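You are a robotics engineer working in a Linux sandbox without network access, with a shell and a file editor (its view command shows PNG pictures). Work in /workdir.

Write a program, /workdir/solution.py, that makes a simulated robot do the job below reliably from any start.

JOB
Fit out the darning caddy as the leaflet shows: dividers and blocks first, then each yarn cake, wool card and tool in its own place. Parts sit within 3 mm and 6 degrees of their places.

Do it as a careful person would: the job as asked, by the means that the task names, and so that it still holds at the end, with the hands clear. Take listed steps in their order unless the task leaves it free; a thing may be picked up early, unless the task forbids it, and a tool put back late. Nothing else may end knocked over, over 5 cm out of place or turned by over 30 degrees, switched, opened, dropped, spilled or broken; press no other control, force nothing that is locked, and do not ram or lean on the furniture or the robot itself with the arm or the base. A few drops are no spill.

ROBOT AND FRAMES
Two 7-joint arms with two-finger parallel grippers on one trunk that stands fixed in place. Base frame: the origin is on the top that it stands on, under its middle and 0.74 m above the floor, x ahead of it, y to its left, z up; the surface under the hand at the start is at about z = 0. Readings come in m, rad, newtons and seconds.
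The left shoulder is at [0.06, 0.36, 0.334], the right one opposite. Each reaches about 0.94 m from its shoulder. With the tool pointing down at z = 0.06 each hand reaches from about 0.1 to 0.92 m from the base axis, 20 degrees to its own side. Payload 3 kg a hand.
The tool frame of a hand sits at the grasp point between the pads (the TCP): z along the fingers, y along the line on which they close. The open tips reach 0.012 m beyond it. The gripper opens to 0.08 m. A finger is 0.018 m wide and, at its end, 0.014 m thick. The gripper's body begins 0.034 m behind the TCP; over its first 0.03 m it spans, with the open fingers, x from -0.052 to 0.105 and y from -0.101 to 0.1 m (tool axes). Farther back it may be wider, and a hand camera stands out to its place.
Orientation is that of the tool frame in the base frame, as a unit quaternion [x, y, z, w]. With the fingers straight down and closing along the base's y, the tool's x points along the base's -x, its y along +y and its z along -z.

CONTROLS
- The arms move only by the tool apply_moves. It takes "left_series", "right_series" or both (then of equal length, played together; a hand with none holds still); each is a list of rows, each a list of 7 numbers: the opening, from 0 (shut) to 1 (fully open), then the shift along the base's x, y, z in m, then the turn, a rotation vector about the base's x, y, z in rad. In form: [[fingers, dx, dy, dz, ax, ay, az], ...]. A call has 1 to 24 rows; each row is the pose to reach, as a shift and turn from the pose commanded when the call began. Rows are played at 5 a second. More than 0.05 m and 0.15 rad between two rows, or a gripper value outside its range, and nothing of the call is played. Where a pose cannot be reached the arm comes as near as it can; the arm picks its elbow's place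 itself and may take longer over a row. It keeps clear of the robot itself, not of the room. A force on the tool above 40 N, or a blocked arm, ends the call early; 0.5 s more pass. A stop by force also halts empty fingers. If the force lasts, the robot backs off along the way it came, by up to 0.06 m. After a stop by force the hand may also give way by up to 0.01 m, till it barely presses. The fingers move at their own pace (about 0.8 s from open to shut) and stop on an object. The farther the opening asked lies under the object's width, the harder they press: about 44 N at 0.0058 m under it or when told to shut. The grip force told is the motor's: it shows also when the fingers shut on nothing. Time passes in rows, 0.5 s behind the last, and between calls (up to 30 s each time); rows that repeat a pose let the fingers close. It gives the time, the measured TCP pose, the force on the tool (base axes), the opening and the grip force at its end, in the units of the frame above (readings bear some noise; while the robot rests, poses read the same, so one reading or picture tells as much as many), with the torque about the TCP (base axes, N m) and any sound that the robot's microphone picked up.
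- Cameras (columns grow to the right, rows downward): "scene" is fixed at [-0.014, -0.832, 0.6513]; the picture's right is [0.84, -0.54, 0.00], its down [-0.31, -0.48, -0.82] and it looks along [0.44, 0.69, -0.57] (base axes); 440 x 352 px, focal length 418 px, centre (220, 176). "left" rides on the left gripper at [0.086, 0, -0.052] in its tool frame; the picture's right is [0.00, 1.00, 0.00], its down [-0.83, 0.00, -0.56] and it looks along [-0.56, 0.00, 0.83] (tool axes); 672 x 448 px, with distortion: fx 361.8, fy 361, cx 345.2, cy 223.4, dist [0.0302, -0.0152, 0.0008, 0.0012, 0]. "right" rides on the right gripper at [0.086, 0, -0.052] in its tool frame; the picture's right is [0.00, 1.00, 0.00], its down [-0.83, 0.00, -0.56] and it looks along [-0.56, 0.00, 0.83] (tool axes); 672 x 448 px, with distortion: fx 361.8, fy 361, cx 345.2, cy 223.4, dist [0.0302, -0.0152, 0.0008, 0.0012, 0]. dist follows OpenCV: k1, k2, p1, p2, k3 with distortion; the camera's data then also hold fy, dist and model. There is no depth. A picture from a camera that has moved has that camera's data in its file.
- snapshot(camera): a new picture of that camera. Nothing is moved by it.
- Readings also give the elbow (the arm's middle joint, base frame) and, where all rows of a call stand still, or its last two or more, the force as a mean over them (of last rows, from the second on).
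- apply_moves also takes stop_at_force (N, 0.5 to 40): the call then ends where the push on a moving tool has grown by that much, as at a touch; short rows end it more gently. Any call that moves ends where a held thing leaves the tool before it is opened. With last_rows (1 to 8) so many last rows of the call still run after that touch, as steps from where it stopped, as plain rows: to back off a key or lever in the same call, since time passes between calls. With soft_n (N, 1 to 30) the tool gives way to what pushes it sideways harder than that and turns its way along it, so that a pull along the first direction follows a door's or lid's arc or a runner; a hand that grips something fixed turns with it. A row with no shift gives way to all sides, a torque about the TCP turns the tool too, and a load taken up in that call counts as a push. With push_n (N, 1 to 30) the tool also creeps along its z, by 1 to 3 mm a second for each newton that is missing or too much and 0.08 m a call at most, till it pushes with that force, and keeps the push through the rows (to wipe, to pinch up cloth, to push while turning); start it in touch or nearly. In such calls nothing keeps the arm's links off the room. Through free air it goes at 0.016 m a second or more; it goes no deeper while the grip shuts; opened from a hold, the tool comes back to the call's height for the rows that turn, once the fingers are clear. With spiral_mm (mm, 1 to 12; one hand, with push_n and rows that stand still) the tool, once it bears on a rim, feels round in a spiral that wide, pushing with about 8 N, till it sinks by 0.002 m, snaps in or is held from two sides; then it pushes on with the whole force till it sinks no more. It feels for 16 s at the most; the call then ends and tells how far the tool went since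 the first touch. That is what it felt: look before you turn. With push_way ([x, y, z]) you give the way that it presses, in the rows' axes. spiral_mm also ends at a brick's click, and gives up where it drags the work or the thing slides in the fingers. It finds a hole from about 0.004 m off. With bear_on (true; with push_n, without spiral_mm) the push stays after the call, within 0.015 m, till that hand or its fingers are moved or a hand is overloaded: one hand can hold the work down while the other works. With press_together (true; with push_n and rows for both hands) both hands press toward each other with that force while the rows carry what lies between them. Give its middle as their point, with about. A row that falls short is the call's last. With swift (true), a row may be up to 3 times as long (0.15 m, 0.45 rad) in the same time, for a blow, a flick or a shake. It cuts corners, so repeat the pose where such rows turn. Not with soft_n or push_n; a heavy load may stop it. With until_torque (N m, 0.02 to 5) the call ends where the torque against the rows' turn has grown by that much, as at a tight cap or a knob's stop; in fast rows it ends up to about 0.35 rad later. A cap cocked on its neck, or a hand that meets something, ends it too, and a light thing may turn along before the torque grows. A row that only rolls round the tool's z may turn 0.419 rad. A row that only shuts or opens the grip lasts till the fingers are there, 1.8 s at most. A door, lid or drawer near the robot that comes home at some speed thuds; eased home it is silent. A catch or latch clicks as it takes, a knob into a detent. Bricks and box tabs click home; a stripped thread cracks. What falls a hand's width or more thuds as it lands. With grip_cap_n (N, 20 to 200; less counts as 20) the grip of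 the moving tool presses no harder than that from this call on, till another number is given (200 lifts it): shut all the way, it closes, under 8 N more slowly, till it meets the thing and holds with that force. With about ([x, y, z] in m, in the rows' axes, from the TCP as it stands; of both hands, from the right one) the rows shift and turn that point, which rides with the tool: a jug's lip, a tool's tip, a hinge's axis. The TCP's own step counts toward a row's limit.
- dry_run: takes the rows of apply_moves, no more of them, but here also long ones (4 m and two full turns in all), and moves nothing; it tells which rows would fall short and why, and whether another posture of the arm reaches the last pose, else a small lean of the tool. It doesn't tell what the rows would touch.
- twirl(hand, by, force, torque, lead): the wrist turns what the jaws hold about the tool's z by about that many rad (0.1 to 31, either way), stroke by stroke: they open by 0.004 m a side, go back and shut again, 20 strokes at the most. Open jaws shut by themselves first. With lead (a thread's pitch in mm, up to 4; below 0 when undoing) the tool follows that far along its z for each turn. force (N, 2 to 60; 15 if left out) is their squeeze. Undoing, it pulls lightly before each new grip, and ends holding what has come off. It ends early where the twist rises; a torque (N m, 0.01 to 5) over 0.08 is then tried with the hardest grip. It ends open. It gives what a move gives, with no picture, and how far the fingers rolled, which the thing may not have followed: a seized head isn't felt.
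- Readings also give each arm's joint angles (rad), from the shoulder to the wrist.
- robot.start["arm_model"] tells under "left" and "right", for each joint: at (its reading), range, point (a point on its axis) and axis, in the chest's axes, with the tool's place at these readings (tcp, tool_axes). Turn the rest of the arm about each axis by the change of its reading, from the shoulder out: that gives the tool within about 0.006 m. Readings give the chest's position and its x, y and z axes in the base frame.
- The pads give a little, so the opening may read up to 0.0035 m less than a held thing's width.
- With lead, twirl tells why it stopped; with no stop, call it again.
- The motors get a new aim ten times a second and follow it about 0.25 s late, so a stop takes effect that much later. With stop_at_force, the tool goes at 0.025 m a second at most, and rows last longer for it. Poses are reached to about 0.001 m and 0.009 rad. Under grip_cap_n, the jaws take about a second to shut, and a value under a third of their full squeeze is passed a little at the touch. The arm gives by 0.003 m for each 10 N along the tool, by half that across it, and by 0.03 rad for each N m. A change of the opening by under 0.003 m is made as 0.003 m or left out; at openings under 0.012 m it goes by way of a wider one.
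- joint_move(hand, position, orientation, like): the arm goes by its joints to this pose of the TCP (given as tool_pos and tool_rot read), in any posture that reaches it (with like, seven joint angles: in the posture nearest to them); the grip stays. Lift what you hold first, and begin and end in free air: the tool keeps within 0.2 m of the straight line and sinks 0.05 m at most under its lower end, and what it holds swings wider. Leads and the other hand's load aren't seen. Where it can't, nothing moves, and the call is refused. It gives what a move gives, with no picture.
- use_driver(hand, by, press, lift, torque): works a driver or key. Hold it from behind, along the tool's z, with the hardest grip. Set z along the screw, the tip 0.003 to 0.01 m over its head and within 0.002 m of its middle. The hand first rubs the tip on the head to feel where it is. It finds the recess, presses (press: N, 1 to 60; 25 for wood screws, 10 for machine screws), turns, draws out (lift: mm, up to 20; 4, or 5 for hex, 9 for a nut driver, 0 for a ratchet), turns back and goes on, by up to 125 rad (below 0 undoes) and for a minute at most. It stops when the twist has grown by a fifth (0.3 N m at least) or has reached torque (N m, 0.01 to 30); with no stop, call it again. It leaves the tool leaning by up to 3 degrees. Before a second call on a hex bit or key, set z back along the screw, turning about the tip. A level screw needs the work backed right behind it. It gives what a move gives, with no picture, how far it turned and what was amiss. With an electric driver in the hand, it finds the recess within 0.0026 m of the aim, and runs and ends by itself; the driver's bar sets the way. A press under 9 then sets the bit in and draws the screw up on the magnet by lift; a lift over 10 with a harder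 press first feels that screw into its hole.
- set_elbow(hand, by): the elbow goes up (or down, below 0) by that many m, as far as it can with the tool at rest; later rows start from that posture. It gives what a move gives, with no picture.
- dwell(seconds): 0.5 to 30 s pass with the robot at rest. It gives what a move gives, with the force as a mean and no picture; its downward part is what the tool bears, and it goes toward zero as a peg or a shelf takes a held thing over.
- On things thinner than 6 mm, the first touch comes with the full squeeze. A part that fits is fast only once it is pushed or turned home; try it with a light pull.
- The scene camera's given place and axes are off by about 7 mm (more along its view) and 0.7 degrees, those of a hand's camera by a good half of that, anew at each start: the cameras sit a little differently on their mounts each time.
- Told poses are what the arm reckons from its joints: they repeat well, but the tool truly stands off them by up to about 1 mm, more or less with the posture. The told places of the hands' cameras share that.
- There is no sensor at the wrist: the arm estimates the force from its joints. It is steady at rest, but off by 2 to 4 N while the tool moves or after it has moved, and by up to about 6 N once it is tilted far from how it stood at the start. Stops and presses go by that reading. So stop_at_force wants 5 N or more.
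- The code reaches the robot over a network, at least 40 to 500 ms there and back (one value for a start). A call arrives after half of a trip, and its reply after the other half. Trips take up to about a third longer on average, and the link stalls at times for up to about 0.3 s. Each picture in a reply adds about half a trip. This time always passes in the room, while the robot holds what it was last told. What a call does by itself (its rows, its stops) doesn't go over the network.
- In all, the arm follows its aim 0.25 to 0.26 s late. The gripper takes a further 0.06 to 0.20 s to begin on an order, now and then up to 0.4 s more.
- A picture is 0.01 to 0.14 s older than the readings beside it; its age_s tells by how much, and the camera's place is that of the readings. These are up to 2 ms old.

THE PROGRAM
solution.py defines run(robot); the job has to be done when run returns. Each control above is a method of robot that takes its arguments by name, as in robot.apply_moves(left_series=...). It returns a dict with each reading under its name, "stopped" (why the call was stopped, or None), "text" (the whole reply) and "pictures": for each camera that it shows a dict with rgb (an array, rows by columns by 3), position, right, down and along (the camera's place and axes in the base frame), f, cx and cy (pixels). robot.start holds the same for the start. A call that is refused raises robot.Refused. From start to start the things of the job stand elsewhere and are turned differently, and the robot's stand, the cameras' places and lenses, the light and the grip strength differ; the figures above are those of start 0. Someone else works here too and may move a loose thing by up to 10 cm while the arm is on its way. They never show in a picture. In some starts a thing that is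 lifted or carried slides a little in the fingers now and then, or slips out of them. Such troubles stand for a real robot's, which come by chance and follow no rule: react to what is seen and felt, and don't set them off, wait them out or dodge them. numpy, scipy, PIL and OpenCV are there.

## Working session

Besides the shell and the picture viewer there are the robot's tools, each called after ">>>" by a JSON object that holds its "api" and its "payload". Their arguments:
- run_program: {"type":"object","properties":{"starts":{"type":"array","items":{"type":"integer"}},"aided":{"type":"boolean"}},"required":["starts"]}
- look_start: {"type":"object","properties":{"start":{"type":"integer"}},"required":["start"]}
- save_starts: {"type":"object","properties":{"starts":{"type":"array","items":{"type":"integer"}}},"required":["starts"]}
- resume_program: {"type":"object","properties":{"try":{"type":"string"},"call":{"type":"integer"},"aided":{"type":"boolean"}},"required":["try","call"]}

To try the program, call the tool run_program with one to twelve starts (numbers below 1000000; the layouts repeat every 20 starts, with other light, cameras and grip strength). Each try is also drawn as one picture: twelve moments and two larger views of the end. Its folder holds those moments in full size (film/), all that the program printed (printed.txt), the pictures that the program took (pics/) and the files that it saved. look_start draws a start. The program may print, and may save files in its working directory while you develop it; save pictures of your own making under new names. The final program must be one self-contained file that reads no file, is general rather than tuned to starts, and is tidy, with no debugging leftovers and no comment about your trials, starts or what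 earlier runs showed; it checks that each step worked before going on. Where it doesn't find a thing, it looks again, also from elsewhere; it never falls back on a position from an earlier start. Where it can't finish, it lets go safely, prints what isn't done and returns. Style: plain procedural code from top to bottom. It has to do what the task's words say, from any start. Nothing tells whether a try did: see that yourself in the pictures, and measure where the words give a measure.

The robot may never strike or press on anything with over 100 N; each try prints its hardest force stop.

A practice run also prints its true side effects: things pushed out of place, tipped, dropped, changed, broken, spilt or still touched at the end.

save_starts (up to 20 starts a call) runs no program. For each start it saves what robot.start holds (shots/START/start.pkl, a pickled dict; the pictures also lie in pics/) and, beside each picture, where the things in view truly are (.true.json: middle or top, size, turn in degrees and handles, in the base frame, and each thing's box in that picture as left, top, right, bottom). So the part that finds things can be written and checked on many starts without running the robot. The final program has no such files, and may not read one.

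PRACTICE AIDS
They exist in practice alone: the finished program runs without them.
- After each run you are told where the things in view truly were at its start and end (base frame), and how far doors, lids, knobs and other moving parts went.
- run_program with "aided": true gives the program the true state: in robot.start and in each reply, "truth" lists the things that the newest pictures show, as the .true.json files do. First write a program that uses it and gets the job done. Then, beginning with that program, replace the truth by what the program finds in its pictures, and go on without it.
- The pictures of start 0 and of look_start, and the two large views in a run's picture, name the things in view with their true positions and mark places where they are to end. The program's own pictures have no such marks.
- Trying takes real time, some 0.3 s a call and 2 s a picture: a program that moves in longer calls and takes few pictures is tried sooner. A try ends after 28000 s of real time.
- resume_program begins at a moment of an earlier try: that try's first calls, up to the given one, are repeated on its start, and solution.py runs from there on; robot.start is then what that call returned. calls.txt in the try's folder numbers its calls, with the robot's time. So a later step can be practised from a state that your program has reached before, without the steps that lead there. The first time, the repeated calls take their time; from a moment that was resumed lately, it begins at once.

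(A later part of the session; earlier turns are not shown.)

```bash
cd /workdir && cat src/p2_vision.py
```

```text
# ---------------------------------------------------------------- pictures

# For each colour: its hue and how far that may stray, the span of its saturation, and its least chroma.
HUES = {"wood": (31, 14, 0.18, 2, 0.05), "canvas": (43, 7, 0.15, 2, 0.05), "orange": (28, 7, 0.7, 2, 0.28),
        "yellow": (46, 6, 0.52, 2, 0.13), "gold": (39, 6, 0.66, 2, 0.2), "red": (1, 14, 0.54, 2, 0.09),
        "pink": (338, 33, 0.2, 0.64, 0.07), "purple": (283, 28, 0.35, 2, 0.07), "blue": (217, 15, 0.38, 2, 0.09),
        "teal": (179, 18, 0.42, 2, 0.05), "green": (108, 42, 0.33, 2, 0.07), "shaded pink": (345, 15, 0.3, 2, 0.04)}
RANDOM = np.random.default_rng(0)


def told_camera(picture):
    frame = pose(1000 * np.array(picture["position"]))
    axes = np.column_stack([picture["right"], picture["down"], picture["along"]])
    frame[:3, :3] = Rotation.from_matrix(axes).as_matrix()
    return frame


def make_view(side, picture):
    """A picture freed of its distortion, with its camera and the hands that may be in its way."""
    lens = np.array([[picture["f"], 0, picture["cx"]], [0, picture["fy"], picture["cy"]], [0, 0, 1]])
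    rgb = picture["rgb"].astype(np.float32)
    maps = cv2.initUndistortRectifyMap(lens, np.array(picture["dist"]), None, lens, rgb.shape[1::-1],
                                       cv2.CV_32FC1)
    rgb = cv2.remap(rgb, *maps, cv2.INTER_CUBIC, borderMode=cv2.BORDER_REPLICATE)
    told = told_camera(picture)
    own = hand_solids(told @ inverse(HANDS[side]["mount"]), HANDS[side]["opening"], 1.5, "fingers")
    others = [solid for other, hand in HANDS.items() if other != side
              for solid in hand_solids(hand["tool"], hand["opening"], 1.5)]
    return {"side": side, "rgb": cv2.GaussianBlur(np.clip(rgb, 0, 255), (0, 0), 0.7), "lens": lens,
            "told": told, "error": np.eye(4), "hands": own + others, "colours": {}}


def camera_of(view):
    return view["told"] @ HANDS[view["side"]]["fix"] @ view["error"]


def project(view, points):
    """Pixels and depths of points."""
    local = carry(inverse(camera_of(view)), points) @ view["lens"].T
    depth = np.maximum(local[..., 2], 1)
    return local[..., :2] / depth[..., None], depth


def framed(view, pixels, margin=5):
    return np.all((pixels > margin) & (pixels < np.array(view["rgb"].shape[1::-1]) - margin), axis=-1)


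def sample(image, pixels, method=cv2.INTER_LINEAR):
    return cv2.remap(image, pixels.astype(np.float32), None, method, borderMode=cv2.BORDER_REPLICATE)


def ramp(values, low, high):
    return np.clip((values - low) / (high - low), 0, 1)


def colour_map(view, colour):
    """How well each pixel agrees with a colour, from 0 to 1."""
    if colour not in view["colours"]:
        balanced = cv2.GaussianBlur(view["rgb"], (0, 0), 0.6) * HANDS[view["side"]]["gains"] / 255
        hue, saturation, value = cv2.split(cv2.cvtColor(balanced.astype(np.float32), cv2.COLOR_RGB2HSV))
        if colour == "dark":
            result = ramp(saturation * value, 0.12, 0.07) * ramp(value, 0.6, 0.45)
        elif colour == "white":
            result = (ramp(saturation + 0.35 * value, 0.64, 0.5)
                      * (0.6 * ramp(value, 0.12, 0.24) + 0.4 * ramp(value, 0.3, 0.55)))
        else:
            middle, stray, least, most, chroma = HUES[colour]
            result = (ramp(np.abs(wrapped(hue - middle)), 1.3 * stray, 0.7 * stray)
                      * ramp(saturation, least - 0.06, least + 0.06) * ramp(saturation, most + 0.06, most - 0.06)
                      * ramp(saturation * value, 0.7 * chroma, 1.2 * chroma))
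        if f"shaded {colour}" in HUES:
            result = np.maximum(result, colour_map(view, f"shaded {colour}"))
        view["colours"][colour] = np.rint(255 * result).astype(np.uint8)
    return view["colours"][colour] / np.float32(255)


# ---------------------------------------------------------------- what hides what

def solids_of(name, frame=None):
    frame = WORLD[name] if frame is None else frame
    return [(frame @ pose(middle), half, is_round) for middle, half, is_round in shape_of(name)["solids"]]


def hull_of(name):
    """The box round a thing, as a solid."""
    return WORLD[name] @ pose(shape_of(name)["middle"]), shape_of(name)["half"], False


def hand_solids(tool, opening, margin=0.0, part="all"):
    boxes = hand_boxes(opening)[-6 if part == "fingers" else 0:]
    return [(tool @ pose(corners.mean(axis=0)), np.ptp(corners, axis=0) / 2 + margin, False)
            for corners in boxes]


def crossings(eye, points, solid):
    """How far along the way from the eye to each point the solid begins and ends, from 0 to 1."""
    frame, half, is_round = solid
    start = (eye - frame[:3, 3]) @ frame[:3, :3]
    run = (points - eye) @ frame[:3, :3] + 1e-9
    first, second = (-half - start) / run, (half - start) / run
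    near, far = np.minimum(first, second).max(axis=1), np.maximum(first, second).min(axis=1)
    if is_round:
        square = np.sum(run[:, :2] ** 2, axis=1)
        closest = -(run[:, :2] @ start[:2]) / square
        chord = np.sqrt(np.maximum(closest ** 2 - (start[:2] @ start[:2] - half[0] ** 2) / square, 0))
        near, far = np.maximum(near, closest - chord), np.minimum(far, closest + chord)
    return np.maximum(near, 0), far


def in_sight(eye, points, name, hands):
    """Which points of a thing neither its own parts, nor other things, nor the hands hide."""
    clear = np.ones(len(points), bool)
    if len(points) == 0:
        return clear
    distance = length(points - eye)
    axis = unit(points.mean(axis=0) - eye)
    cone = np.arccos(np.clip(unit(points - eye) @ axis, -1, 1).min())
    solids = [(solid, other == name) for other in WORLD for solid in solids_of(other)]
    for solid, own in solids + [(solid, False) for solid in hands]:
        toward, size = solid[0][:3, 3] - eye, length(solid[1])
        if np.radians(angle_between(toward, axis)) - np.arcsin(min(1, size / length(toward))) < cone:
            near, far = crossings(eye, points, solid)
            blocked = (np.minimum(far, 1) - near) * distance > (0.2 if own else 1.0)
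            clear &= ~(blocked & ((far < 1 - 0.5 / distance) | (not own)))
    return clear


# ---------------------------------------------------------------- fitting shapes to edges

def seen_edges(view, name):
    """The edge samples of a thing that a view should show, or None."""
    frame, edges = WORLD[name], shape_of(name)["edges"]
    eye = camera_of(view)[:3, 3]
    sight = carry(inverse(frame), eye) - edges[:, :3]
    facing = np.einsum("nij,nj->ni", edges[:, 6:12].reshape(-1, 2, 3), unit(sight))
    widths = np.where(facing > 0, edges[:, 12:14] * facing * view["lens"][0, 0] / length(sight)[:, None], 99)
    widths = widths.min(axis=1)
    outline = (facing[:, 0] > 0) != (facing[:, 1] > 0)
    crease = (facing > 0).all(axis=1) & (edges[:, 14] == 0) & (widths > 2.5)
    points = carry(frame, edges[:, :3])
    pixels, depth = project(view, points)
    steep = np.abs(np.sum(unit(sight) * edges[:, 3:6], axis=1)) < 0.97
    keep = np.flatnonzero((outline | crease) & steep & framed(view, pixels) & (depth > 40))
    keep = keep[in_sight(eye, points[keep], name, view["hands"])]
    if len(keep) < 4:
        return None
    edges, points, pixels, depth = edges[keep], points[keep], pixels[keep], depth[keep]
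    along = unit(project(view, points + 0.1 * edges[:, 3:6] @ frame[:3, :3].T)[0] - pixels)
    across = along[:, ::-1] * (-1, 1)
    lens = view["lens"] @ camera_of(view)[:3, :3].T
    pull = (across @ lens[:2] - np.sum(across * pixels, axis=1)[:, None] * lens[2]) / depth[:, None]
    outward = (edges[:, 6:9] + edges[:, 9:12]) @ frame[:3, :3].T
    sign = np.where(np.sum(pull * outward, axis=1) < 0, -1, 1)[:, None]
    blurred = outline[keep] & (edges[:, 14] == 0) & (widths[keep] > 0.6) & (widths[keep] < 2.5)
    return {"points": points, "pixels": pixels, "along": along, "across": sign * across, "pull": sign * pull,
            "outline": outline[keep], "weight": np.where(blurred, 0.3, 1.0)}


def edge_profiles(view, name, seen, reach):
    """Offsets across the edges in pixels, the contrast there, and how well the colours fit an edge."""
    offsets = np.arange(-reach - 2, reach + 2.25, 0.5)
    line = seen["pixels"][:, None] + offsets[:, None] * seen["across"][:, None]
    rgb = np.mean([sample(view["rgb"], line + shift * seen["along"][:, None], cv2.INTER_CUBIC)
                   for shift in (-1.2, 0, 1.2)], axis=0)
    contrast = length(rgb[:, 5:-3] - rgb[:, 3:-5])
    agrees = sample(colour_map(view, COLOUR[name]), line)
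    inside, outside = agrees[:, :-8], agrees[:, 8:]
    if COLOUR[name] == "wood":
        fits = 0.3 + 0.7 * np.where(seen["outline"][:, None], inside, np.maximum(inside, outside))
    else:
        fits = np.where(seen["outline"][:, None], 0.15 + 0.85 * ramp(inside - outside, 0, 0.6),
                        0.5 * np.minimum(inside, outside))
    return offsets[4:-4], contrast, fits


def edge_evidence(contrast, fits):
    """High only on the crests of the contrast."""
    crest = contrast / (ndimage.maximum_filter1d(contrast, 7, axis=1) + 0.5)
    return fits * crest ** 2 * contrast ** 2 / (contrast ** 2 + 25)


def edge_offsets(view, name, seen, reach):
    """Where the picture shows each edge, and how far that can be trusted."""
    offsets, contrast, fits = edge_profiles(view, name, seen, reach)
    before, at, after = contrast[:, :-2], contrast[:, 1:-1], contrast[:, 2:]
    merit = ((at >= before) & (at > after)) * np.sqrt(at) * fits[:, 1:-1]
    best = np.arange(len(at)), np.argmax(merit * np.exp(-1.4 * (offsets[1:-1] / reach) ** 2), axis=1)
    shift = 0.25 * (before - after)[best] / np.minimum((before - 2 * at + after)[best], -1e-6)
    trust = (merit[best] > 0) * ramp(at[best], 2.5, 14) * fits[:, 1:-1][best] * seen["weight"]
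    return offsets[1:-1][best[1]] + np.clip(shift, -0.3, 0.3), trust


def leverage(seen, frame):
    """How many pixels each edge moves for each mm and degree that it moves in a frame."""
    moment = np.cross(seen["points"] - frame[:3, 3], seen["pull"]) * np.pi / 180
    return np.hstack([seen["pull"] @ frame[:3, :3], moment @ frame[:3, :3]])


def carrier_of(part):
    """The caddy, block or stand in which a part sits, if any."""
    if part in PLACED:
        return SEAT[part][0]
    if part in WORLD and not holder_of(part) and WORLD[part][2, 2] > 0.97:
        return next((home for home in homes_of(part) if distances(WORLD[part][None, :3, 3], solids_of(home)) < 0), None)
    return None


def with_riders(name):
    """A thing and all that sits in it."""
    carries = name not in SEAT or "block" in name
    return [name] + [rider for part in SEAT if carries and carrier_of(part) == name for rider in with_riders(part)]


def frame_of(name):
    """The frame in which a thing's play is given: the tool's if it is held, else level at its middle."""
    if holder_of(name):
        return HANDS[holder_of(name)]["tool"]
    return pose(middle_of(name)) @ spun(bearing(WORLD[name][:3, 0]))


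def nudge(name, frame, change):
    motion = frame @ pose(change[:3], change[3:]) @ inverse(frame)
    for rider in with_riders(name):
        WORLD[rider] = motion @ WORLD[rider]


def rough_fit(views, name, play):
    """Breed poses within the play from those that match best, and keep the very best."""
    frame, total, play = frame_of(name), np.zeros(6), np.array(play, float)
    for share in (1, 0.3):
        tables = []
        for view, rider in itertools.product(views, with_riders(name)):
            seen = seen_edges(view, rider)
            if seen:
                seen = {key: value[::1 + len(value) // 200] for key, value in seen.items()}
                levers = leverage(seen, frame)
                spread = np.sqrt(np.mean(np.sum((levers * play * share) ** 2, axis=1)))
                reach = int(np.clip(3.5 * spread, 4, 70))
                evidence = edge_evidence(*edge_profiles(view, rider, seen, reach)[1:]) * seen["weight"][:, None]
                evidence = ndimage.gaussian_filter1d(evidence, max(1, spread / 3), axis=1)
                evidence[:, [0, -1]] = 0
                tables.append((levers, reach, evidence))
        if not tables:
            return
        best = np.zeros((1, 6))
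        for _ in range(9):
            jumps = RANDOM.normal(size=(250, 6)) * (RANDOM.random((250, 6)) < 0.45)
            jumps *= play * share * RANDOM.choice((0.15, 0.4, 1, 1.5), (250, 1))
            trials = np.vstack([best, RANDOM.choice(best, 250) + jumps])
            merit = sum(evidence[np.arange(len(evidence)),
                                 np.clip(2 * (trials @ levers.T + reach) + 0.5, 0, 4 * reach).astype(int)].sum(axis=1)
                        for levers, reach, evidence in tables)
            merit = merit * np.exp(-0.02 * np.sum(((total + trials) / play) ** 2, axis=1))
            best = trials[np.argsort(-merit)[:15]]
        nudge(name, frame, best[0])
        total += best[0]


def fit(views, plays, exact=("left", "right"), reaches=(4, 3, 2, 2), calibrate=False):
    """Fit the poses of things, each within its play, and the small errors of the views together.

    The views of the sides named as exact stay as they are. Calibrating also fits the cameras' mounts.
    """
    views_play = (0.4, 0.4, 0.4, 0.07, 0.07, 0.07) if calibrate else (1, 1, 1, 0.15, 0.15, 0.15)
    sigmas = {**plays, **{index: views_play for index, view in enumerate(views) if view["side"] not in exact},
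              **{view["side"]: (4, 4, 4, 0.5, 0.5, 0.5) for view in views if calibrate}}
    columns = {key: slice(6 * index, 6 * index + 6) for index, key in enumerate(sigmas)}
    stiffness = 6 / np.concatenate(list(sigmas.values())) ** 2
    frames = {name: frame_of(name) for name in plays}
    names = dict.fromkeys(rider for name in plays for rider in with_riders(name))
    total = np.zeros(len(stiffness))
    for key in columns.keys() - plays.keys():
        error = HANDS[key]["fix"] if key in HANDS else views[key]["error"]
        total[columns[key]] = *error[:3, 3], *turn_of(error)
    riders = {name: with_riders(name) for name in plays}
    for reach in reaches:
        rows, offsets, trusts = [np.zeros((0, len(total)))], [[]], [[]]
        for (index, view), name in itertools.product(enumerate(views), names):
            seen = seen_edges(view, name)
            if seen:
                row = np.zeros((len(seen["points"]), len(total)))
                for key in columns.keys() & {index, view["side"]}:
                    row[:, columns[key]] = -leverage(seen, camera_of(view))
                for key in plays:
                    if name in riders[key]:
                        row[:, columns[key]] = leverage(seen, frames[key])
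                offset, trust = edge_offsets(view, name, seen, reach)
                rows, offsets, trusts = rows + [row], offsets + [offset], trusts + [trust]
        rows, offsets, trusts = np.vstack(rows), np.concatenate(offsets), np.concatenate(trusts)
        change = np.zeros(len(total))
        for tolerance in np.geomspace(reach / 2, max(0.45, reach / 7), 6):
            weighted = rows.T * (trusts / (1 + ((offsets - rows @ change) / tolerance) ** 2))
            change = np.linalg.solve(weighted @ rows + np.diag(stiffness), weighted @ offsets - stiffness * total)
        total += change
        for key, span in columns.items():
            step = pose(*change[span].reshape(2, 3))
            if key in plays:
                nudge(key, frames[key], change[span])
            elif key in HANDS:
                HANDS[key]["fix"] = HANDS[key]["fix"] @ step
            else:
                views[key]["error"] = views[key]["error"] @ step


def blame_view(view, name, known):
    """Put down to the view how a thing seems to have moved, and go back to what was known of the world."""
    camera = camera_of(view)
    view["error"] = view["error"] @ inverse(camera) @ known[name] @ inverse(WORLD[name]) @ camera
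    WORLD.update(known)


def seen_skin(view, name):
    """The pixels at which a view should show the surface of a thing."""
    skin = shape_of(name)["skin"]
    skin = skin[::1 + len(skin) // 500]
    eye, points = camera_of(view)[:3, 3], carry(WORLD[name], skin[:, :3])
    pixels, depth = project(view, points)
    facing = np.sum(unit(eye - points) * (skin[:, 3:] @ WORLD[name][:3, :3].T), axis=1) > 0.3
    keep = np.flatnonzero(facing & framed(view, pixels) & (depth > 40))
    return pixels[keep[in_sight(eye, points[keep], name, view["hands"])]]


def balance_colours(views, side):
    """Take out a camera's colour cast, going by the paper of the leaflet."""
    views = [view for view in views if view["side"] == side]
    colours = np.vstack([np.zeros((0, 3))] + [sample(view["rgb"], pixels[None])[0] for view in views
                                              for pixels in [seen_skin(view, "leaflet")] if len(pixels)])
    colours = colours[(colours.max(axis=1) < 250) & (colours.min(axis=1) > 0.65 * colours.max(axis=1) + 10)]
    if len(colours) > 15:
        HANDS[side]["gains"] = 1 / np.median(colours / colours.mean(axis=1, keepdims=True), axis=0)
    for view in views:
        view["colours"].clear()


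def support(views, name):
    """How well the views bear out a thing in its pose, from 0 to 1."""
    edges, skin = [np.zeros(8)], [np.zeros(2)]
    for view in views:
        seen, pixels = seen_edges(view, name), seen_skin(view, name)
        if seen and len(pixels):
            evidence = edge_evidence(*edge_profiles(view, name, seen, 3)[1:])[:, 4:9].max(axis=1)
            edges.append(evidence if COLOUR[name] == "wood" else evidence[seen["outline"]])
            skin.append(sample(colour_map(view, COLOUR[name]), pixels[None])[0])
    return np.concatenate(edges).mean() * min(1, 1.3 * np.concatenate(skin).mean())


# ---------------------------------------------------------------- searching

CELL = 3.0      # mm for each pixel of the maps that are searched
SURE = 0.25     # the support from which a thing counts as seen


def edge_field(view):
    """Edge strength with twice the edge's direction in the base frame as its phase, and where it counts."""
    if "field" not in view:
        slope = cv2.Sobel(view["rgb"], -1, 1, 0, scale=0.125) + 1j * cv2.Sobel(view["rgb"], -1, 0, 1, scale=0.125)
        field = np.sum(slope ** 2, axis=2)
        camera = camera_of(view)
        field = np.conj(field) * np.exp(2j * np.radians(bearing(camera[:3, 0]))) / (np.abs(field) + 60)
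        free = np.ones(field.shape, np.float32)
        for frame, half, _ in view["hands"]:
            pixels, depth = project(view, carry(frame, half * lattice(*[(-1, 1)] * 3)))
            if depth.min() > 10:
                cv2.fillConvexPoly(free, cv2.convexHull(pixels.astype(np.int32)), 0)
        field = cv2.GaussianBlur(np.dstack([field.real, field.imag]).astype(np.float32), (0, 0), 2)
        view["field"] = np.dstack([field * free[..., None], free])
    return view["field"]


def level_map(views, colour, corner, size, height):
    """Edges and colour that the views show, on average, in a level plane."""
    total = np.zeros((*size, 4), np.float32)
    plane = np.array([[0, CELL, corner[0]], [CELL, 0, corner[1]], [0, 0, height], [0, 0, 1]])
    for view in views:
        field = edge_field(view)
        image = np.dstack([field, colour_map(view, colour) * field[..., 2]])
        total += cv2.warpPerspective(image, view["lens"] @ inverse(camera_of(view))[:3] @ plane,
                                     tuple(size[::-1]), flags=cv2.INTER_LINEAR | cv2.WARP_INVERSE_MAP)
    total /= np.maximum(total[..., 2:3], 1)
    return [np.ascontiguousarray(total[..., index]) for index in (0, 1, 3)]


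def likely_poses(views, name, rests, middle, span, count):
    """The poses near a point in which a thing, resting in one of the given ways, matches best."""
    shape = shape_of(name)
    rim = int(length(shape["half"]) / CELL) + 4
    inner = (2 * np.asarray(span) / CELL).astype(int) + 1
    corner, levels = np.asarray(middle)[:2] - span, {}

    def window(point):
        level = round(point[2] / 4)
        if level not in levels:
            levels[level] = level_map(views, COLOUR[name], corner - rim * CELL, inner + 2 * rim, 4 * level)
        x, y = np.rint(point[:2] / CELL).astype(int) + rim
        return [image[x:x + inner[0], y:y + inner[1]] for image in levels[level]]

    best, chosen = np.full(inner, -1.0), np.zeros(inner, int)
    for index, rest in enumerate(rests):
        edges, skin = shape["edges"], shape["skin"]
        rises = edges[:, 6:12].reshape(-1, 2, 3) @ rest[2, :3]
        edges = edges[(rises.max(axis=1) > 0.05) & ((rises.min(axis=1) < 0.05) | (edges[:, 14] == 0))
                      & (carry(rest, edges[:, :3])[:, 2] < 130)]
        skin = skin[(skin[:, 3:] @ rest[2, :3] > -0.1) & (carry(rest, skin[:, :3])[:, 2] < 130)]
        edges, skin = (rows[RANDOM.permutation(len(rows))[:most]] for rows, most in ((edges, 140), (skin, 50)))
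        lines, fill = np.zeros(inner, np.float32), np.zeros(inner, np.float32)
        for point, along in zip(carry(rest, edges[:, :3]), edges[:, 3:6] @ rest[:3, :3].T):
            real, imaginary, _ = window(point)
            lines -= np.float32(along[0] ** 2 - along[1] ** 2) * real + np.float32(2 * along[0] * along[1]) * imaginary
        for point in carry(rest, skin[:, :3]):
            fill += window(point)[2]
        merit = (lines / max(len(edges), 1) + 0.03) * fill / len(skin)
        if COLOUR[name] != "wood":
            radius = length(carry(rest, shape["cloud"])[:, :2]).max() + 2 * CELL
            ring = [window(carry(rest, shape["middle"]) + radius * heading(angle))[2] for angle in range(0, 360, 30)]
            merit += 0.3 * (fill / len(skin) - np.mean(ring, axis=0))
        chosen[merit > best] = index
        best = np.maximum(best, merit)
    peaks = np.argwhere((best == ndimage.maximum_filter(best, 7)) & (best > max(0.02, 0.3 * best.max())))
    peaks = peaks[np.argsort(-best[tuple(peaks.T)])]
    poses = (pose((*(corner + CELL * peak), 0)) @ rests[chosen[tuple(peak)]] for peak in peaks)
    return list(itertools.islice((frame for frame in poses if plausible(name, frame)), count))


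def plausible(name, frame):
    """The core of a thing lies in no other thing, but for its foot in a slot or hole. A tool cannot stand free."""
    shape, props = shape_of(name), []
    if homes_of(name) and frame[2, 2] > 0.9:
        props = [prop for prop in (*homes_of(name), SEAT[name][0]) if prop in WORLD and prop != "caddy"]
        solids = [solid for prop in props for solid in solids_of(prop)]
        if KIND[name] in ROUND and distances(frame[None, :3, 3], solids)[0] > 3:
            return False
        asides = [carry(inverse(WORLD[home]), frame[:3, 3]) for home in homes_of(name) if home != "rack"]
        if any(5 < abs(x) < 30 and abs(y) < 96 and z < 20 for x, y, z in asides):
            return False
    core = np.maximum(shape["half"] - 6, 0)
    points = carry(frame, np.clip(shape["cloud"][::5], shape["middle"] - core, shape["middle"] + core))
    rooms = [solids_of(other) if name in SEAT else [hull_of(other)]
             for other in WORLD if other not in (name, "board", *props)]
    return name == "board" or not any(np.mean(distances(points, solids) < 0) > 0.2 for solids in rooms)


def distances(points, solids):
    """From each point to the nearest of the solids; below 0 inside."""
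    result = np.full(points.shape[:-1], 1e3)
    for frame, half, is_round in solids:
        local = np.abs((points - frame[:3, 3]) @ frame[:3, :3])
        if is_round:
            local[..., 0], local[..., 1] = length(local[..., :2]), 0
        beyond = local - half
        result = np.minimum(result, length(np.maximum(beyond, 0)) + np.minimum(beyond.max(axis=-1), 0))
    return result


def resting(name, tilts, floors, yaws=None):
    """The poses over the origin in which a thing lies on a floor, tipped by one of the tilts."""
    shape, rests = shape_of(name), []
    for tilt, floor in itertools.product(tilts, floors):
        tipped = pose(turn=tilt) @ pose(-shape["middle"])
        tipped = raised(tipped, floor - carry(tipped, shape["cloud"])[:, 2].min())
        step = np.clip(300 / length(carry(tipped, shape["cloud"])[:, :2]).max(), 3, 15)
        if KIND[name] in ROUND and not any(tilt):
            turns = [0]
        else:
            turns = np.arange(0, 360, step) if any(tilt) else np.arange(-90, 90, step)
        rests += [spun(yaw) @ tipped for yaw in (turns if yaws is None else yaws)]
    return rests


def edge_keys(view, names):
    """The edge samples that a view should show of things, each as its pixel and its direction."""
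    keys = [np.zeros((0, 4))]
    for seen in filter(None, (seen_edges(view, name) for name in names)):
        x, y = seen["along"].T
        keys.append(np.column_stack([seen["pixels"], 6 * (x * x - y * y), 12 * x * y]))
    return np.vstack(keys)


def novelty(views, name, claims):
    """1 for a thing with edges of its own, 0 for one that borrows those which other things have claimed."""
    own = [claim.query(edge_keys(view, [name]))[0] > 3.5 for view, claim in zip(views, claims)]
    return ramp(np.mean(np.concatenate([[True], *own])), 0.4, 0.75)


def refine(views, name, play):
    rough_fit(views, name, play)
    fit(views, {name: play})
    return support(views, name)


def polish(views, name, play):
    """Refine a pose again and again while its support grows; gives that support."""
    score, gain = support(views, name) * plausible(name, WORLD[name]), 1
    while gain > 0.015:
        known = dict(WORLD)
        gain = refine(views, name, play) * plausible(name, WORLD[name]) - score
        if gain < 0:
            WORLD.update(known)
        score += max(gain, 0)
    return score


def best_of(views, name, frames, play, claims=()):
    """Refine each of the poses, polish the few best, and keep the very best; gives its support."""
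    for method, count in ((refine, 3), (polish, 1)):
        results = []
        for frame in frames:
            WORLD[name] = frame
            score = method(views, name, play) * plausible(name, WORLD[name]) * novelty(views, name, claims)
            results.append((score, WORLD[name]))
        results.sort(key=lambda result: -result[0])
        frames = [frame for score, frame in results[:count] if score >= 0.7 * results[0][0]]
    score, WORLD[name] = results[0]
    return score


def locate(views, name, families, middle, span, play, least):
    """Search round a point for a thing that rests in one of the families of poses.

    Gives its support; if that is under the least asked for, it gives 0 and the world model stays as it was.
    """
    before = {rider: WORLD.pop(rider) for rider in with_riders(name) if rider in WORLD}
    placed, PLACED[:] = PLACED[:], [part for part in PLACED if part not in before]
    count = 3 if name in SEAT else 8
    frames = [frame for rests in families for frame in likely_poses(views, name, rests, middle, span, count)]
    frames += [before[name]] if name in before and name in SEAT else []
    rivals = [other for other in WORLD if other not in homes_of(name)
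              and (COLOUR[other] == COLOUR[name] or other in ("board", "basket", "leaflet"))]
    claims = [spatial.KDTree(edge_keys(view, rivals)) for view in views]
    score = best_of(views, name, frames, play, claims) if frames else 0
    if score and KIND[name] in ("drilled block", "cake"):
        turns = [turned(WORLD[name], yaw * UP, middle_of(name)) for yaw in (0, 90, 180, 270)]
        score = best_of(views, name, turns, np.multiply(play, 0.6), claims)
    found, PLACED[:] = WORLD.pop(name, None), placed
    WORLD.update(before)
    if score < least:
        return 0
    if name == "caddy" and name in before and found[:3, 0] @ before[name][:3, 0] < 0:
        found = found @ spun(180)
    WORLD.update({rider: found @ inverse(before[name]) @ frame for rider, frame in before.items()})
    WORLD[name] = found
    return score
```

```bash
cd /workdir && cat src/p3_motion.py
```

```text
# ---------------------------------------------------------------- driving the arms

SHOULDERS = {"left": np.array([60.0, 360, 334]), "right": np.array([60.0, -360, 334])}
OUTWARD = {"left": 1, "right": -1}
OTHER = {"left": "right", "right": "left"}
FULL_OPENING = 80.0
WRIST_ROOM = 65.0
WALL_GAP = 22.0      # from the leaflet's top edge to the wall; only a hand may go into that
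PARKED_JOINTS = [-0.4, -0.5, -0.35, 2.5, -0.2, 1.1, -0.3]
DOWN = pose(turn=(0, 180, 0))


def tool_pose(point, yaw, pitch=0):
    """Fingers down; at yaw 0 the camera is on the robot's side, and a pitch makes it look more steeply."""
    return pose(point) @ spun(yaw) @ pose(turn=(0, pitch, 0)) @ DOWN


def note(reply):
    """Take over the readings of a reply; what a hand holds moves with it."""
    for side, hand in HANDS.items():
        hand["tool"] = pose(1000 * np.array(reply[f"{side}_tool_pos"]))
        hand["tool"][:3, :3] = Rotation.from_quat(reply[f"{side}_tool_rot"]).as_matrix()
        hand["opening"] = 1000 * reply[f"{side}_opening"]
        hand["force"] = np.array(reply[f"{side}_force"])
        hand["joints"] = reply[f"{side}_joint angles"]
        hand["elbow"] = 1000 * np.array(reply[f"{side}_elbow"])
        if hand["holds"]:
            WORLD[hand["holds"]] = hand["tool"] @ hand["grasp"]
    return reply


def check_loads():
    for hand in HANDS.values():
        if hand["holds"] and hand["opening"] < 0.4 * hand["width"]:
            name, hand["holds"] = hand["holds"], None
            raise RuntimeError(f"the {name} slipped out of the fingers")


def rows_for(side, poses):
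    """Poses as rows of a call. Each turn carries on from the one before, also past half a circle."""
    aim, fingers = HANDS[side]["aim"], HANDS[side]["fingers"] / FULL_OPENING
    rows, last = [], np.zeros(3)
    for frame in poses:
        turn = turn_of(frame @ inverse(aim))
        last = min(turn, turn - 360 * unit(turn), key=lambda option: length(option - last))
        rows.append([float(value) for value in (fingers, *(frame[:3, 3] - aim[:3, 3]) / 1000, *np.radians(last))])
    return rows


def play(robot, side, poses, **options):
    """Lead a hand through poses; tells whether it got through, without a touch and within its reach."""
    hand, through = HANDS[side], True
    for first in range(0, len(poses), 22):
        batch = poses[first:first + 22]
        reply = note(robot.apply_moves(**{f"{side}_series": rows_for(side, batch)}, **options))
        through = not reply["stopped"] and "out of reach" not in reply["text"]
        hand["aim"] = batch[-1] if through else hand["tool"]
        check_loads()
        if reply["stopped"] and "stop_at_force" not in options:
            rest(robot)
            raise RuntimeError(f"the {side} hand was stopped: {reply['stopped']}")
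        if not through:
            break
    return through


def straight(start, goal, step):
    """The poses on the straight way to a goal, so many mm apart."""
    shift, turn = goal[:3, 3] - start[:3, 3], turn_of(goal @ inverse(start))
    count = int(max(length(shift) / step, length(turn) / min(7, step))) + 1
    return [pose(share * shift) @ turned(start, share * turn, start[:3, 3])
            for share in np.arange(1, count + 1) / count]


def glide(robot, side, goal, step, **options):
    return play(robot, side, straight(HANDS[side]["aim"], goal, step), **options)


def rest(robot, seconds=1.0):
    note(robot.dwell(seconds=seconds))
    check_loads()


def set_fingers(robot, side, opening, **options):
    HANDS[side]["fingers"] = float(np.clip(opening, 0, FULL_OPENING))
    play(robot, side, [HANDS[side]["aim"]] * 2, **options)


def shift_hand(robot, side, motion):
    """Make a small, exact move. The joints stick, so the hand hops up and comes down to its new aim."""
    aim = motion @ HANDS[side]["aim"]
    hop = [pose(share * np.array([1.5, 1.5, 5])) @ turned(aim, share * UP, aim[:3, 3]) for share in (1, 0.6, 0.3, 0.1, 0)]
    play(robot, side, straight(HANDS[side]["aim"], hop[0], 20) + hop)
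    rest(robot, 0.6)


def take_view(robot, side):
    """A new view. A camera that has stayed where it was keeps the error that has been found for it."""
    view, last = make_view(side, robot.snapshot(camera=side)["pictures"][side]), HANDS[side].get("view")
    if last and np.allclose(view["told"], last["told"], rtol=0, atol=(0.003, 0.003, 0.003, 0.5)):
        view["error"] = last["error"]
    HANDS[side]["view"] = view
    return view


# ---------------------------------------------------------------- keeping clear

def polar(side, tool):
    """A tool pose as the shoulder has it: reach, direction, height, twist of the wrist, and two leans."""
    offset, upright = tool[:3, 3] - SHOULDERS[side], tool @ inverse(DOWN)
    quaternion = Rotation.from_matrix(upright[:3, :3]).as_quat()
    yaw = 2 * np.degrees(np.arctan2(quaternion[2], quaternion[3]))
    twist = wrapped(yaw - bearing(offset) + 45 * OUTWARD[side])
    return np.array([length(offset[:2]), bearing(offset), tool[2, 3], twist, *turn_of(spun(-yaw) @ upright)[:2]])


def from_polar(side, values):
    reach, direction, height, twist, *lean = values
    point = SHOULDERS[side] * (1, 1, 0) + reach * heading(direction) + height * UP
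    return pose(point) @ spun(twist + direction - 45 * OUTWARD[side]) @ pose(turn=(*lean, 0)) @ DOWN


def wrist_of(side, tool):
    """The wrist lies behind the hand and off its axis, on the side that faces the shoulder's foot."""
    flange = tool[:3, 3] - 207 * tool[:3, 2]
    back = (SHOULDERS[side] - flange) * (1, 1, 0)
    return flange + 88 * unit(back - (back @ tool[:3, 2]) * tool[:3, 2])


def strain(side, tool):
    """0 for a pose that comes easily to an arm, 1 for one at the end of its range."""
    arm = wrist_of(side, tool) - SHOULDERS[side]
    bend = angle_between(tool[:3, 2], unit(arm) - 0.6 * UP)
    return max(0, (290 - length(arm[:2])) / 90, (length(arm) - 640) / 65,
               (abs(polar(side, tool)[3]) - 110) / 45, (bend - 95) / 30)


def reachable(robot, side, poses):
    """Ask the robot whether the arm can follow these poses."""
    picks = np.unique(np.linspace(0, len(poses) - 1, 24).round().astype(int))
    reply = robot.dry_run(**{f"{side}_series": rows_for(side, [poses[index] for index in picks])})
    return f"{side} hand would fall short" not in reply


def world_cloud(without=()):
    """Points on all things, and on the sides of the prop under the leaflet."""
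    clouds = [carry(frame, shape_of(name)["cloud"]) for name, frame in WORLD.items() if name not in ("board", *without)]
    if "leaflet" in WORLD:
        rims = carry(WORLD["leaflet"], lattice(range(0, 323, 8), (-210, 210), [0]))
        clouds += [rims * (1, 1, share) for share in np.linspace(0, 1, 25)]
    return np.vstack([np.zeros((0, 3))] + clouds)


def wall():
    """How far ahead the arms may go: to the leaflet's top edge, which stands near the wall."""
    return carry(WORLD["leaflet"], (323, 0, 0))[0] if "leaflet" in WORLD else 715.0


def floor_under(points):
    if "board" not in WORLD:
        return np.full(points.shape[:-1], BOARD_TOP)
    local = carry(inverse(WORLD["board"]), points)[..., :2]
    return BOARD_TOP * np.all(np.abs(local) < SHAPES["board"]["half"][:2] + 3, axis=-1)


def hand_corners(tool, opening):
    return carry(tool, np.array(hand_boxes(opening))[:, lattice(*[(0, 1)] * 3).astype(int), (0, 1, 2)])


def hand_gap(tool, opening, cloud, most=20):
    """The least distance from a hand to the table, the wall and a cloud of points, up to a limit."""
    corners = hand_corners(tool, opening)
    gap = min(most, np.min(corners[..., 2] - floor_under(corners)), wall() + WALL_GAP - corners[..., 0].max())
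    spans = np.stack([corners.min(axis=1) - most, corners.max(axis=1) + most], axis=1)
    cloud = cloud[within(cloud, [(spans.min(axis=(0, 1)), spans.max(axis=(0, 1)))])]
    for (low, high), span in zip(hand_boxes(opening), spans):
        near = carry(inverse(tool), cloud[within(cloud, [span])])
        beyond = np.maximum(low - near, near - high)
        gap = np.min(length(np.maximum(beyond, 0)) + np.minimum(beyond.max(axis=1), 0), initial=gap)
    return gap


def wrist_balls(side, tool):
    """Centres of balls that cover the wrist joint and the forearm's end."""
    wrist = wrist_of(side, tool)
    return wrist + np.outer((-75, 0, 75), unit(np.cross(tool[:3, 2], wrist - tool[:3, 3])))


def wrist_is_clear(side, tool, cloud):
    balls = wrist_balls(side, tool)
    near = cloud[within(cloud, [(balls.min(axis=0) - WRIST_ROOM, balls.max(axis=0) + WRIST_ROOM)])]
    gaps = [*length(near[:, None] - balls).ravel(), *(balls[:, 2] - BOARD_TOP), *(wall() - balls[:, 0])]
    return min(gaps) > WRIST_ROOM


def is_free(side, tool, cloud):
    return hand_gap(tool, FULL_OPENING, cloud) > 15 and wrist_is_clear(side, tool, cloud)


def part_gap(name, frame):
    """The least distance from a part in this pose to anything else."""
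    points = shape_of(name)["cloud"]
    points = carry(frame, points[::1 + len(points) // 500])
    solids = [solid for other in WORLD if other != name for solid in solids_of(other)
              if length(solid[0][:2, 3] - frame[:2, 3]) < length(solid[1]) + 130]
    return min(distances(points, solids).min(), points[:, 2].min())


def arm_balls(side, tool, elbow=None):
    """Centres of balls, 45 mm in radius, that cover a hand and its forearm."""
    wrist = wrist_of(side, tool)
    elbow = (wrist + SHOULDERS[side]) / 2 + 220 * UP if elbow is None else elbow
    hand = [(0, y, z) for y in (-70, -25, 25, 70) for z in (-75, -15 - abs(y) / 2)]
    hand += [(70, 0, -60), *[(x, y, z) for x in (-20, 20) for y in (-20, 20) for z in (-130, -185, -240)]]
    forearm = np.linspace(wrist, elbow, 8)[:, None] + 22 * lattice((-1, 1), (-1, 1), (0,))
    return np.vstack([carry(tool, hand), forearm.reshape(-1, 3)])


def arms_gap(side, tool):
    other = HANDS[OTHER[side]]
    return length(arm_balls(side, tool)[:, None] - arm_balls(OTHER[side], other["tool"], other["elbow"])).min() - 90


def route(side, goal):
    """The lowest way that keeps hand and load clear of things: up, round the shoulder, and down."""
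    hand = HANDS[side]
    start, cloud = hand["aim"], world_cloud([hand["holds"]])
    first, last = polar(side, start), polar(side, goal)
    change = np.abs(last - first)
    count = int(max(length(np.array([change[0], change[2], np.radians(change[1]) * max(first[0], last[0])])) / 35,
                    (change[1] + change[3] + length(change[4:])) / 7)) + 1
    opening = max(hand["opening"], hand["fingers"])

    def clear(tool):
        back = pose((-20, 0, 0)) if foremost(tool) > wall() - 20 else np.eye(4)
        return (hand_gap(back @ tool, opening, cloud) > 14 and wrist_is_clear(side, back @ tool, cloud)
                and not (hand["holds"] and part_gap(hand["holds"], tool @ hand["grasp"]) < 18))

    def foremost(tool):
        return max(hand_corners(tool, opening)[..., 0].max(), wrist_balls(side, tool)[:, 0].max() + WRIST_ROOM)

    values = np.linspace(first, last, count + 1)
    for row in values[1:-1]:
        while foremost(from_polar(side, row)) > wall() - 15:
            row[0] -= 5
    hanging = carry(hand["grasp"], shape_of(hand["holds"])["cloud"])[:, 2].max() if hand["holds"] else 12
    height = max(min(first[2], last[2]), 320 * ("leaflet" not in WORLD), (100 + hanging) * (count > 2))
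    for index in range(count + 1):
        while height < 440 and not clear(raised(from_polar(side, values[index]), max(0, height - values[index, 2]))):
            height += 8
    values[:, 2] = np.maximum(values[:, 2], height)
    across = [from_polar(side, row) for row in values]
    return [*straight(start, across[0], 25), *[step for pair in zip(across, across[1:]) for step in straight(*pair, 45)],
            *straight(across[-1], goal, 25)]


def parking(side):
    return tool_pose((340, 640 * OUTWARD[side], 350), 20 * OUTWARD[side])


def is_wound(side):
    """Whether the first and third joints have turned far against each other, which cuts down the arm's reach."""
    return not -2 < HANDS[side]["joints"][0] - HANDS[side]["joints"][2] < 2.6


def park(robot, side):
    """Take a hand out of the way, and unwind its arm there."""
    goal = parking(side)
    if not play(robot, side, route(side, goal)):
        raise RuntimeError(f"the {side} hand cannot get out of the way")
    if abs(HANDS[side]["joints"][0] - PARKED_JOINTS[0]) > 0.4:
        note(robot.joint_move(hand=side, position=(goal[:3, 3] / 1000).tolist(), like=PARKED_JOINTS,
                              orientation=Rotation.from_matrix(goal[:3, :3]).as_quat().tolist()))
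        check_loads()


def is_crowded(side, way):
    return min(arms_gap(side, tool) for tool in way) < min(25, arms_gap(side, way[0]) - 3)


def park_both(robot):
    for side in sorted(HANDS, key=lambda side: is_crowded(side, route(side, parking(side)))):
        park(robot, side)


def make_way(robot, side, way):
    """Park the other hand if it stands too near to the way that a hand is to take."""
    other = OTHER[side]
    if is_crowded(side, way):
        if is_crowded(other, route(other, parking(other))):
            park_both(robot)
        else:
            park(robot, other)


def travel(robot, side, goal):
    """Bring a hand to a pose in free air."""
    make_way(robot, side, route(side, goal))
    if not play(robot, side, route(side, goal)):
        park_both(robot)
        if not play(robot, side, route(side, goal)):
            raise RuntimeError(f"the {side} hand cannot get to where it is needed")


def viewpoints(side, point, distance, pitches):
    """Tool poses from which a hand's camera has a point in the free part of its picture."""
    for yaw, pitch in itertools.product(range(0, 360, 15), pitches):
        tool = tool_pose((0, 0, 0), yaw, pitch)
        camera = tool @ HANDS[side]["mount"]
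        yield pose(point - carry(camera, (0, -0.08 * distance, distance))) @ tool


def look_from(robot, side, tool):
    travel(robot, side, tool)
    rest(robot)
    return take_view(robot, side)
```

```bash
cd /workdir && cat src/p4_survey.py
```

```text
# ---------------------------------------------------------------- finding the things

# How far a pose may be off: along x, y, z and about them.
LEVEL_PLAY = (3, 3, 0.5, 0.15, 0.15, 2)
STANDING_PLAY = (2, 2, 0.5, 1.5, 1.5, 3)
LOOSE_PLAY = (3, 3, 4, 8, 8, 8)
UNCALIBRATED_PLAY = (3, 3, 6, 0.6, 0.6, 1.5)

# Where the left camera takes overviews; the right one takes them opposite.
IN_A_ROW = ((375, 430), (375, 220), (375, 0))
STAGGERED = ((410, 500), (320, 290), (460, 150), (330, 30))

TABLE = ((450, 0), (300, 640))      # the middle of the area that is searched, and how far it spans from there
UPRIGHT = (0, 0, 0)
STAND_FLOOR = 13.0
LEDGES = (6, 25, 45, 63)      # about the heights of the board, the stands, the caddy's rim and what is in the caddy
# The support that leaves no doubt about a part.
CERTAIN = {"cake": 0.6, "mushroom": 0.66, "card": 0.6, "tool": 0.45, "needle case": 0.5,
           **dict.fromkeys(("long divider", "short divider", "slotted block", "drilled block"), 0.72)}


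def tilt_of(name):
    return angle_between(WORLD[name][:3, 2], UP)


def is_lying(frame):
    return frame[2, 2] < 0.65


def fallen_tilts(name):
    if KIND[name] in ROUND:
        return [(0, 102 if KIND[name] == "mushroom" else 90, 0)]
    if KIND[name] in FLAT:
        return [(90, 0, 0), (0, 90, 0)][:1 + (KIND[name] == "card")]
    return [(90, 0, 0), (0, 90, 0), (180, 0, 0)]


def ground(views, name):
    """Put a loose part on the floor, and level, if it nearly is so. A lying cake has tipped off the board."""
    frame, middle, score = WORLD[name], middle_of(name), support(views, name)
    axes = [UP] if KIND[name] in ROUND else [*np.eye(3), *-np.eye(3)]
    top = frame[:3, :3] @ max(axes, key=lambda axis: frame[2, :3] @ axis)
    level = angle_between(top, UP) < 7
    settled = turned(frame, level * np.degrees(np.cross(top, UP)), middle)
    points = carry(settled, shape_of(name)["cloud"])
    gap = np.min(points[:, 2] - floor_under(middle if level else points))
    if abs(gap) < 5:
        WORLD[name] = raised(settled, -gap)
        if refine(views, name, (2, 2, 0.2, 0.2, 0.2, 3)) < score - (0.15 if level else 0.05):
            WORLD[name] = frame
    if KIND[name] == "cake" and is_lying(frame) and "board" in WORLD:
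        outward = (carry(inverse(WORLD["board"]), middle) / SHAPES["board"]["half"])[:2] ** 5
        if frame[:2, 2] @ outward < 0:
            WORLD[name] = turned(WORLD[name], 180 * WORLD[name][:3, 0], middle_of(name))


def find(views, name, middle=TABLE[0], span=TABLE[1], fallen=False, least=SURE):
    """Search the views for a thing round a point, and give its support. A fallen part may lie in any way."""
    kind = KIND[name]
    if kind in ("board", "basket", "leaflet"):
        tilt = (0, -55, 0) if kind == "leaflet" else UPRIGHT
        rests = resting(name, [tilt], [0], range(-12, 13, 2))
        return locate(views, name, [rests], middle, span, (4, 4, 0.3, 0.1, 0.1, 1.5), least)
    if name not in SEAT:
        return locate(views, name, [resting(name, [UPRIGHT], [BOARD_TOP])], middle, span, LEVEL_PLAY, least)
    if kind in IN_STANDS and not fallen:
        return locate(views, name, [resting(name, [UPRIGHT], [STAND_FLOOR])], middle, span, STANDING_PLAY, least)
    tilts = [UPRIGHT] + [(0, 20, 0), *fallen_tilts(name)] * (kind in ROUND)
    if fallen:
        leans = [np.multiply(tilt, share) for tilt in fallen_tilts(name)[:1 + (kind == "card")] for share in (0.25, 0.6)]
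        tilts = [UPRIGHT, *fallen_tilts(name), *leans]
    families = [resting(name, [tilt], [floor]) for tilt in tilts for floor in LEDGES[:4 if fallen else 1]]
    if fallen and SEAT[name][0] in ("caddy", *PLACED):
        families.append([pose(-place_of(name)[:3, 3] * (1, 1, 0)) @ place_of(name)])
    score = locate(views, name, families, middle, span, LOOSE_PLAY, least)
    if score and not carrier_of(name):
        ground(views, name)
    return score


def find_caddy(views):
    """Search the views of each camera by themselves, for the two do not agree before they are calibrated."""
    best = 0
    for side in HANDS:
        best = locate([view for view in views if view["side"] == side], "caddy",
                      [resting("caddy", [UPRIGHT], [BOARD_TOP])], *TABLE, UNCALIBRATED_PLAY, max(best, 0.66)) or best
    return best


def overviews(robot, places):
    """Views from high up: each empty hand takes them on its own side."""
    tool = tool_pose((0, 0, 0), 0, 25)
    return [look_from(robot, side, pose((x, y * OUTWARD[side], 440) - (tool @ hand["mount"])[:3, 3]) @ tool)
            for side, hand in HANDS.items() if not hand["holds"] for x, y in places]


def look_at(robot, side, point, distance, pitch, yaw):
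    """A view of a point, from as near the wished yaw as the arm can have it."""
    tools = [tool for tool in viewpoints(side, point, distance, (pitch, pitch + 20)) if strain(side, tool) < 0.9]
    cloud = world_cloud()
    for tool in sorted(tools, key=lambda tool: length(turn_of(tool @ inverse(tool_pose(point, yaw, pitch)))))[:8]:
        if is_free(side, tool, cloud) and reachable(robot, side, route(side, tool)):
            return [look_from(robot, side, tool)]
    return []


def calibrate(all_views):
    """Find the caddy in each view of one camera by itself, and from that how the camera truly sits on its hand.

    This is done over till it changes nothing more and all views agree with it.
    """
    for _ in range(5):
        yaw, scores = bearing(WORLD["caddy"][:3, 0]), []
        WORLD["caddy"] = pose((*WORLD["caddy"][:2, 3], BOARD_TOP), yaw * UP)
        known, rests = dict(WORLD), resting("caddy", [UPRIGHT], [BOARD_TOP], yaw + np.arange(-2, 3))
        views = [view for view in all_views if len(seen_skin(view, "caddy")) > 60]
        if not views:
            raise RuntimeError("one of the cameras does not get to see the caddy")
        for view in views:
            locate([view], "caddy", [rests], middle_of("caddy"), (30, 30), UNCALIBRATED_PLAY, SURE)
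            scores.append(polish([view], "caddy", (3, 3, 4, 0.5, 0.5, 1)))
            blame_view(view, "caddy", known)
        trusted = [view for view, score in zip(views, scores) if score >= 0.8 * max(scores)]
        fit(trusted, {"caddy": (20, 20, 0.3, 0.1, 0.1, 5)}, exact=(), calibrate=True)
        for view in all_views:
            view["error"] = np.eye(4)
            view.pop("field", None)
        fit(views, {"caddy": (5, 5, 0.3, 0.1, 0.1, 2)}, exact=(), calibrate=True)
        scores = [support([view], "caddy") for view in views]
        if length((WORLD["caddy"] - known["caddy"])[:3, 3]) < 0.5 and min(scores) > 0.75 * max(scores):
            return


def face_label(views):
    """Turn the caddy's pose so that its x points away from the side that bears the label."""
    paper = []
    for end in (-1, 1):
        points = carry(WORLD["caddy"], lattice([72.1 * end], range(-25, 26, 5), range(14, 27, 4)))
        shares = [0]
        for view in views:
            eye, pixels = camera_of(view)[:3, 3], project(view, points)[0]
            if end * unit(eye - points[0]) @ WORLD["caddy"][:3, 0] > 0.25 and framed(view, pixels).all():
                colours = sample(view["rgb"], pixels[None])[0] * HANDS[view["side"]]["gains"]
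                shares.append(np.median(colours.min(axis=1) / (colours.max(axis=1) + 1)))
        paper.append(max(shares))
    if paper[1] > paper[0] + 0.15 and paper[0] > 0:
        WORLD["caddy"] = WORLD["caddy"] @ spun(180)


def survey(robot):
    """Look the table over, calibrate both cameras on the caddy, and find all things."""
    park_both(robot)
    wide = overviews(robot, IN_A_ROW)
    if not find_caddy(wide):
        wide += overviews(robot, STAGGERED)
        if not find_caddy(wide):
            raise RuntimeError("the caddy is not to be seen")
    find(wide, "leaflet", (680, 0), (200, 450))
    near = [view for side in ("right", "left") for yaw, pitch in ((0, 30), (0, 0), (80, 10), (160, 10))
            for view in look_at(robot, side, middle_of("caddy"), 270, pitch, -yaw * OUTWARD[side])]
    places = []
    for side in HANDS:
        calibrate([view for view in wide + near if view["side"] == side])
        places.append(WORLD["caddy"][:3, 3].copy())
    WORLD["caddy"] = pose((places[0] - places[1]) / 2) @ WORLD["caddy"]
    fit(wide + near, {"caddy": (0.3, 0.3, 0.3, 0.05, 0.05, 0.1)}, exact=())
    if find(wide, "leaflet", (680, 0), (200, 450)):
        for side in HANDS:
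            balance_colours(wide + near, side)
    face_label(near)
    for name in ("board", "card stand", "tool stand"):
        find(wide, name)
    find(wide, "basket", (400, 650), (200, 200))
    for name in ("slotted block", "drilled block", "rack"):
        find(wide + near, name)
    for name in SEAT:
        if name not in WORLD:
            look_for(robot, wide, name, STAGGERED)


def look_closely(robot, point):
    """Views of a point from several sides, by the nearer hand that is free."""
    side = min(HANDS, key=lambda side: (bool(HANDS[side]["holds"]), -OUTWARD[side] * point[1]))
    return [view for yaw in (0, 80, 160) for view in look_at(robot, side, point, 250, 10, -yaw * OUTWARD[side])]


def face_wool(views, name):
    """Turn a card's pose so that the wool is wound nearer to its top than to its foot."""
    evidence = 0
    for view in views:
        low, middle, high = (sample(view["rgb"], project(view, carry(WORLD[name], points))[0][None])[0].mean(axis=0)
                             for z in (19, 31, 43) for points in [lattice(range(-15, 16, 5), [0], [z])])
        evidence += length(middle - low) - length(middle - high)
    if evidence < 0:
        WORLD[name] = turned(WORLD[name], 180 * WORLD[name][:3, 1], middle_of(name))


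def confirm(robot, name):
    """Find a loose part afresh from close by, and forget it if it is not there."""
    views, least = look_closely(robot, middle_of(name)), 0.7 * CERTAIN[KIND[name]]
    if len(views) > 1 and not find(views, name, middle_of(name), (50, 50), fallen=True, least=least):
        del WORLD[name]
    elif KIND[name] == "card" and not carrier_of(name):
        face_wool(views, name)
    return name in WORLD


def look_for(robot, views, name, more_places, wary=False):
    """Find a part in the views at hand, else by closer looks at its stands, else by more overviews."""
    certain = CERTAIN[KIND[name]]
    least = max(SURE, 0.6 * certain)
    near_home = (middle_of("rack"), (60, 60)) if homes_of(name) == ["rack"] else ()
    score = find(views, name, *near_home)
    if score < certain:
        score = find(views, name, fallen=True, least=max(score, least)) or score
    for home in homes_of(name):
        if score < certain:
            closer = look_closely(robot, middle_of(home) + 30 * UP)
            score = find(closer, name, middle_of(home), (110, 110), least=max(score, SURE)) or score
    if score < certain:
        score = find(views + overviews(robot, more_places), name, fallen=True, least=max(score, least)) or score
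    if score and (wary or tilt_of(name) > 7 or score < certain):
        confirm(robot, name)
    return name in WORLD


def in_view(views, name):
    """Whether the views show enough of a thing to tell if it is there."""
    return any(seen and len(seen["points"]) > 25 and len(seen_skin(view, name)) > 25
               for view in views for seen in [seen_edges(view, name)])


def track(views, name, play):
    """Measure the caddy or a stand afresh, and search round it if it matches badly; gives its support."""
    score, known = polish(views, name, play), dict(WORLD)
    if score < 0.75 and find(views, name, middle_of(name), (125, 125)):
        elsewhere = polish(views, name, play)
        if elsewhere > max(score + 0.08, 0.6):
            return elsewhere
        WORLD.update(known)
    return score


def follow_changes(views, names):
    """Look for those of the loose things that the views do not show where they were."""
    for name in names:
        if name in WORLD and name not in PLACED and not holder_of(name) and in_view(views, name):
            known = dict(WORLD)
            gone = support(views, name) < SURE and refine(views, name, STANDING_PLAY) < SURE
            WORLD.update(known)
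            if gone:
                find(views, name, middle_of(name), (125, 125), least=1.8 * SURE)


def look_again(robot, name):
    """After a surprise: look the table over, and find the part that is being worked on afresh."""
    views = overviews(robot, STAGGERED)
    if not holder_of(name):
        WORLD.pop(name, None)
    for holder in ("caddy", *STANDS):
        if holder in WORLD:
            track(views, holder, LEVEL_PLAY)
        else:
            find(views, holder)
    follow_changes(views, SEAT)
    return name in WORLD or look_for(robot, views, name, IN_A_ROW, wary=True)
```

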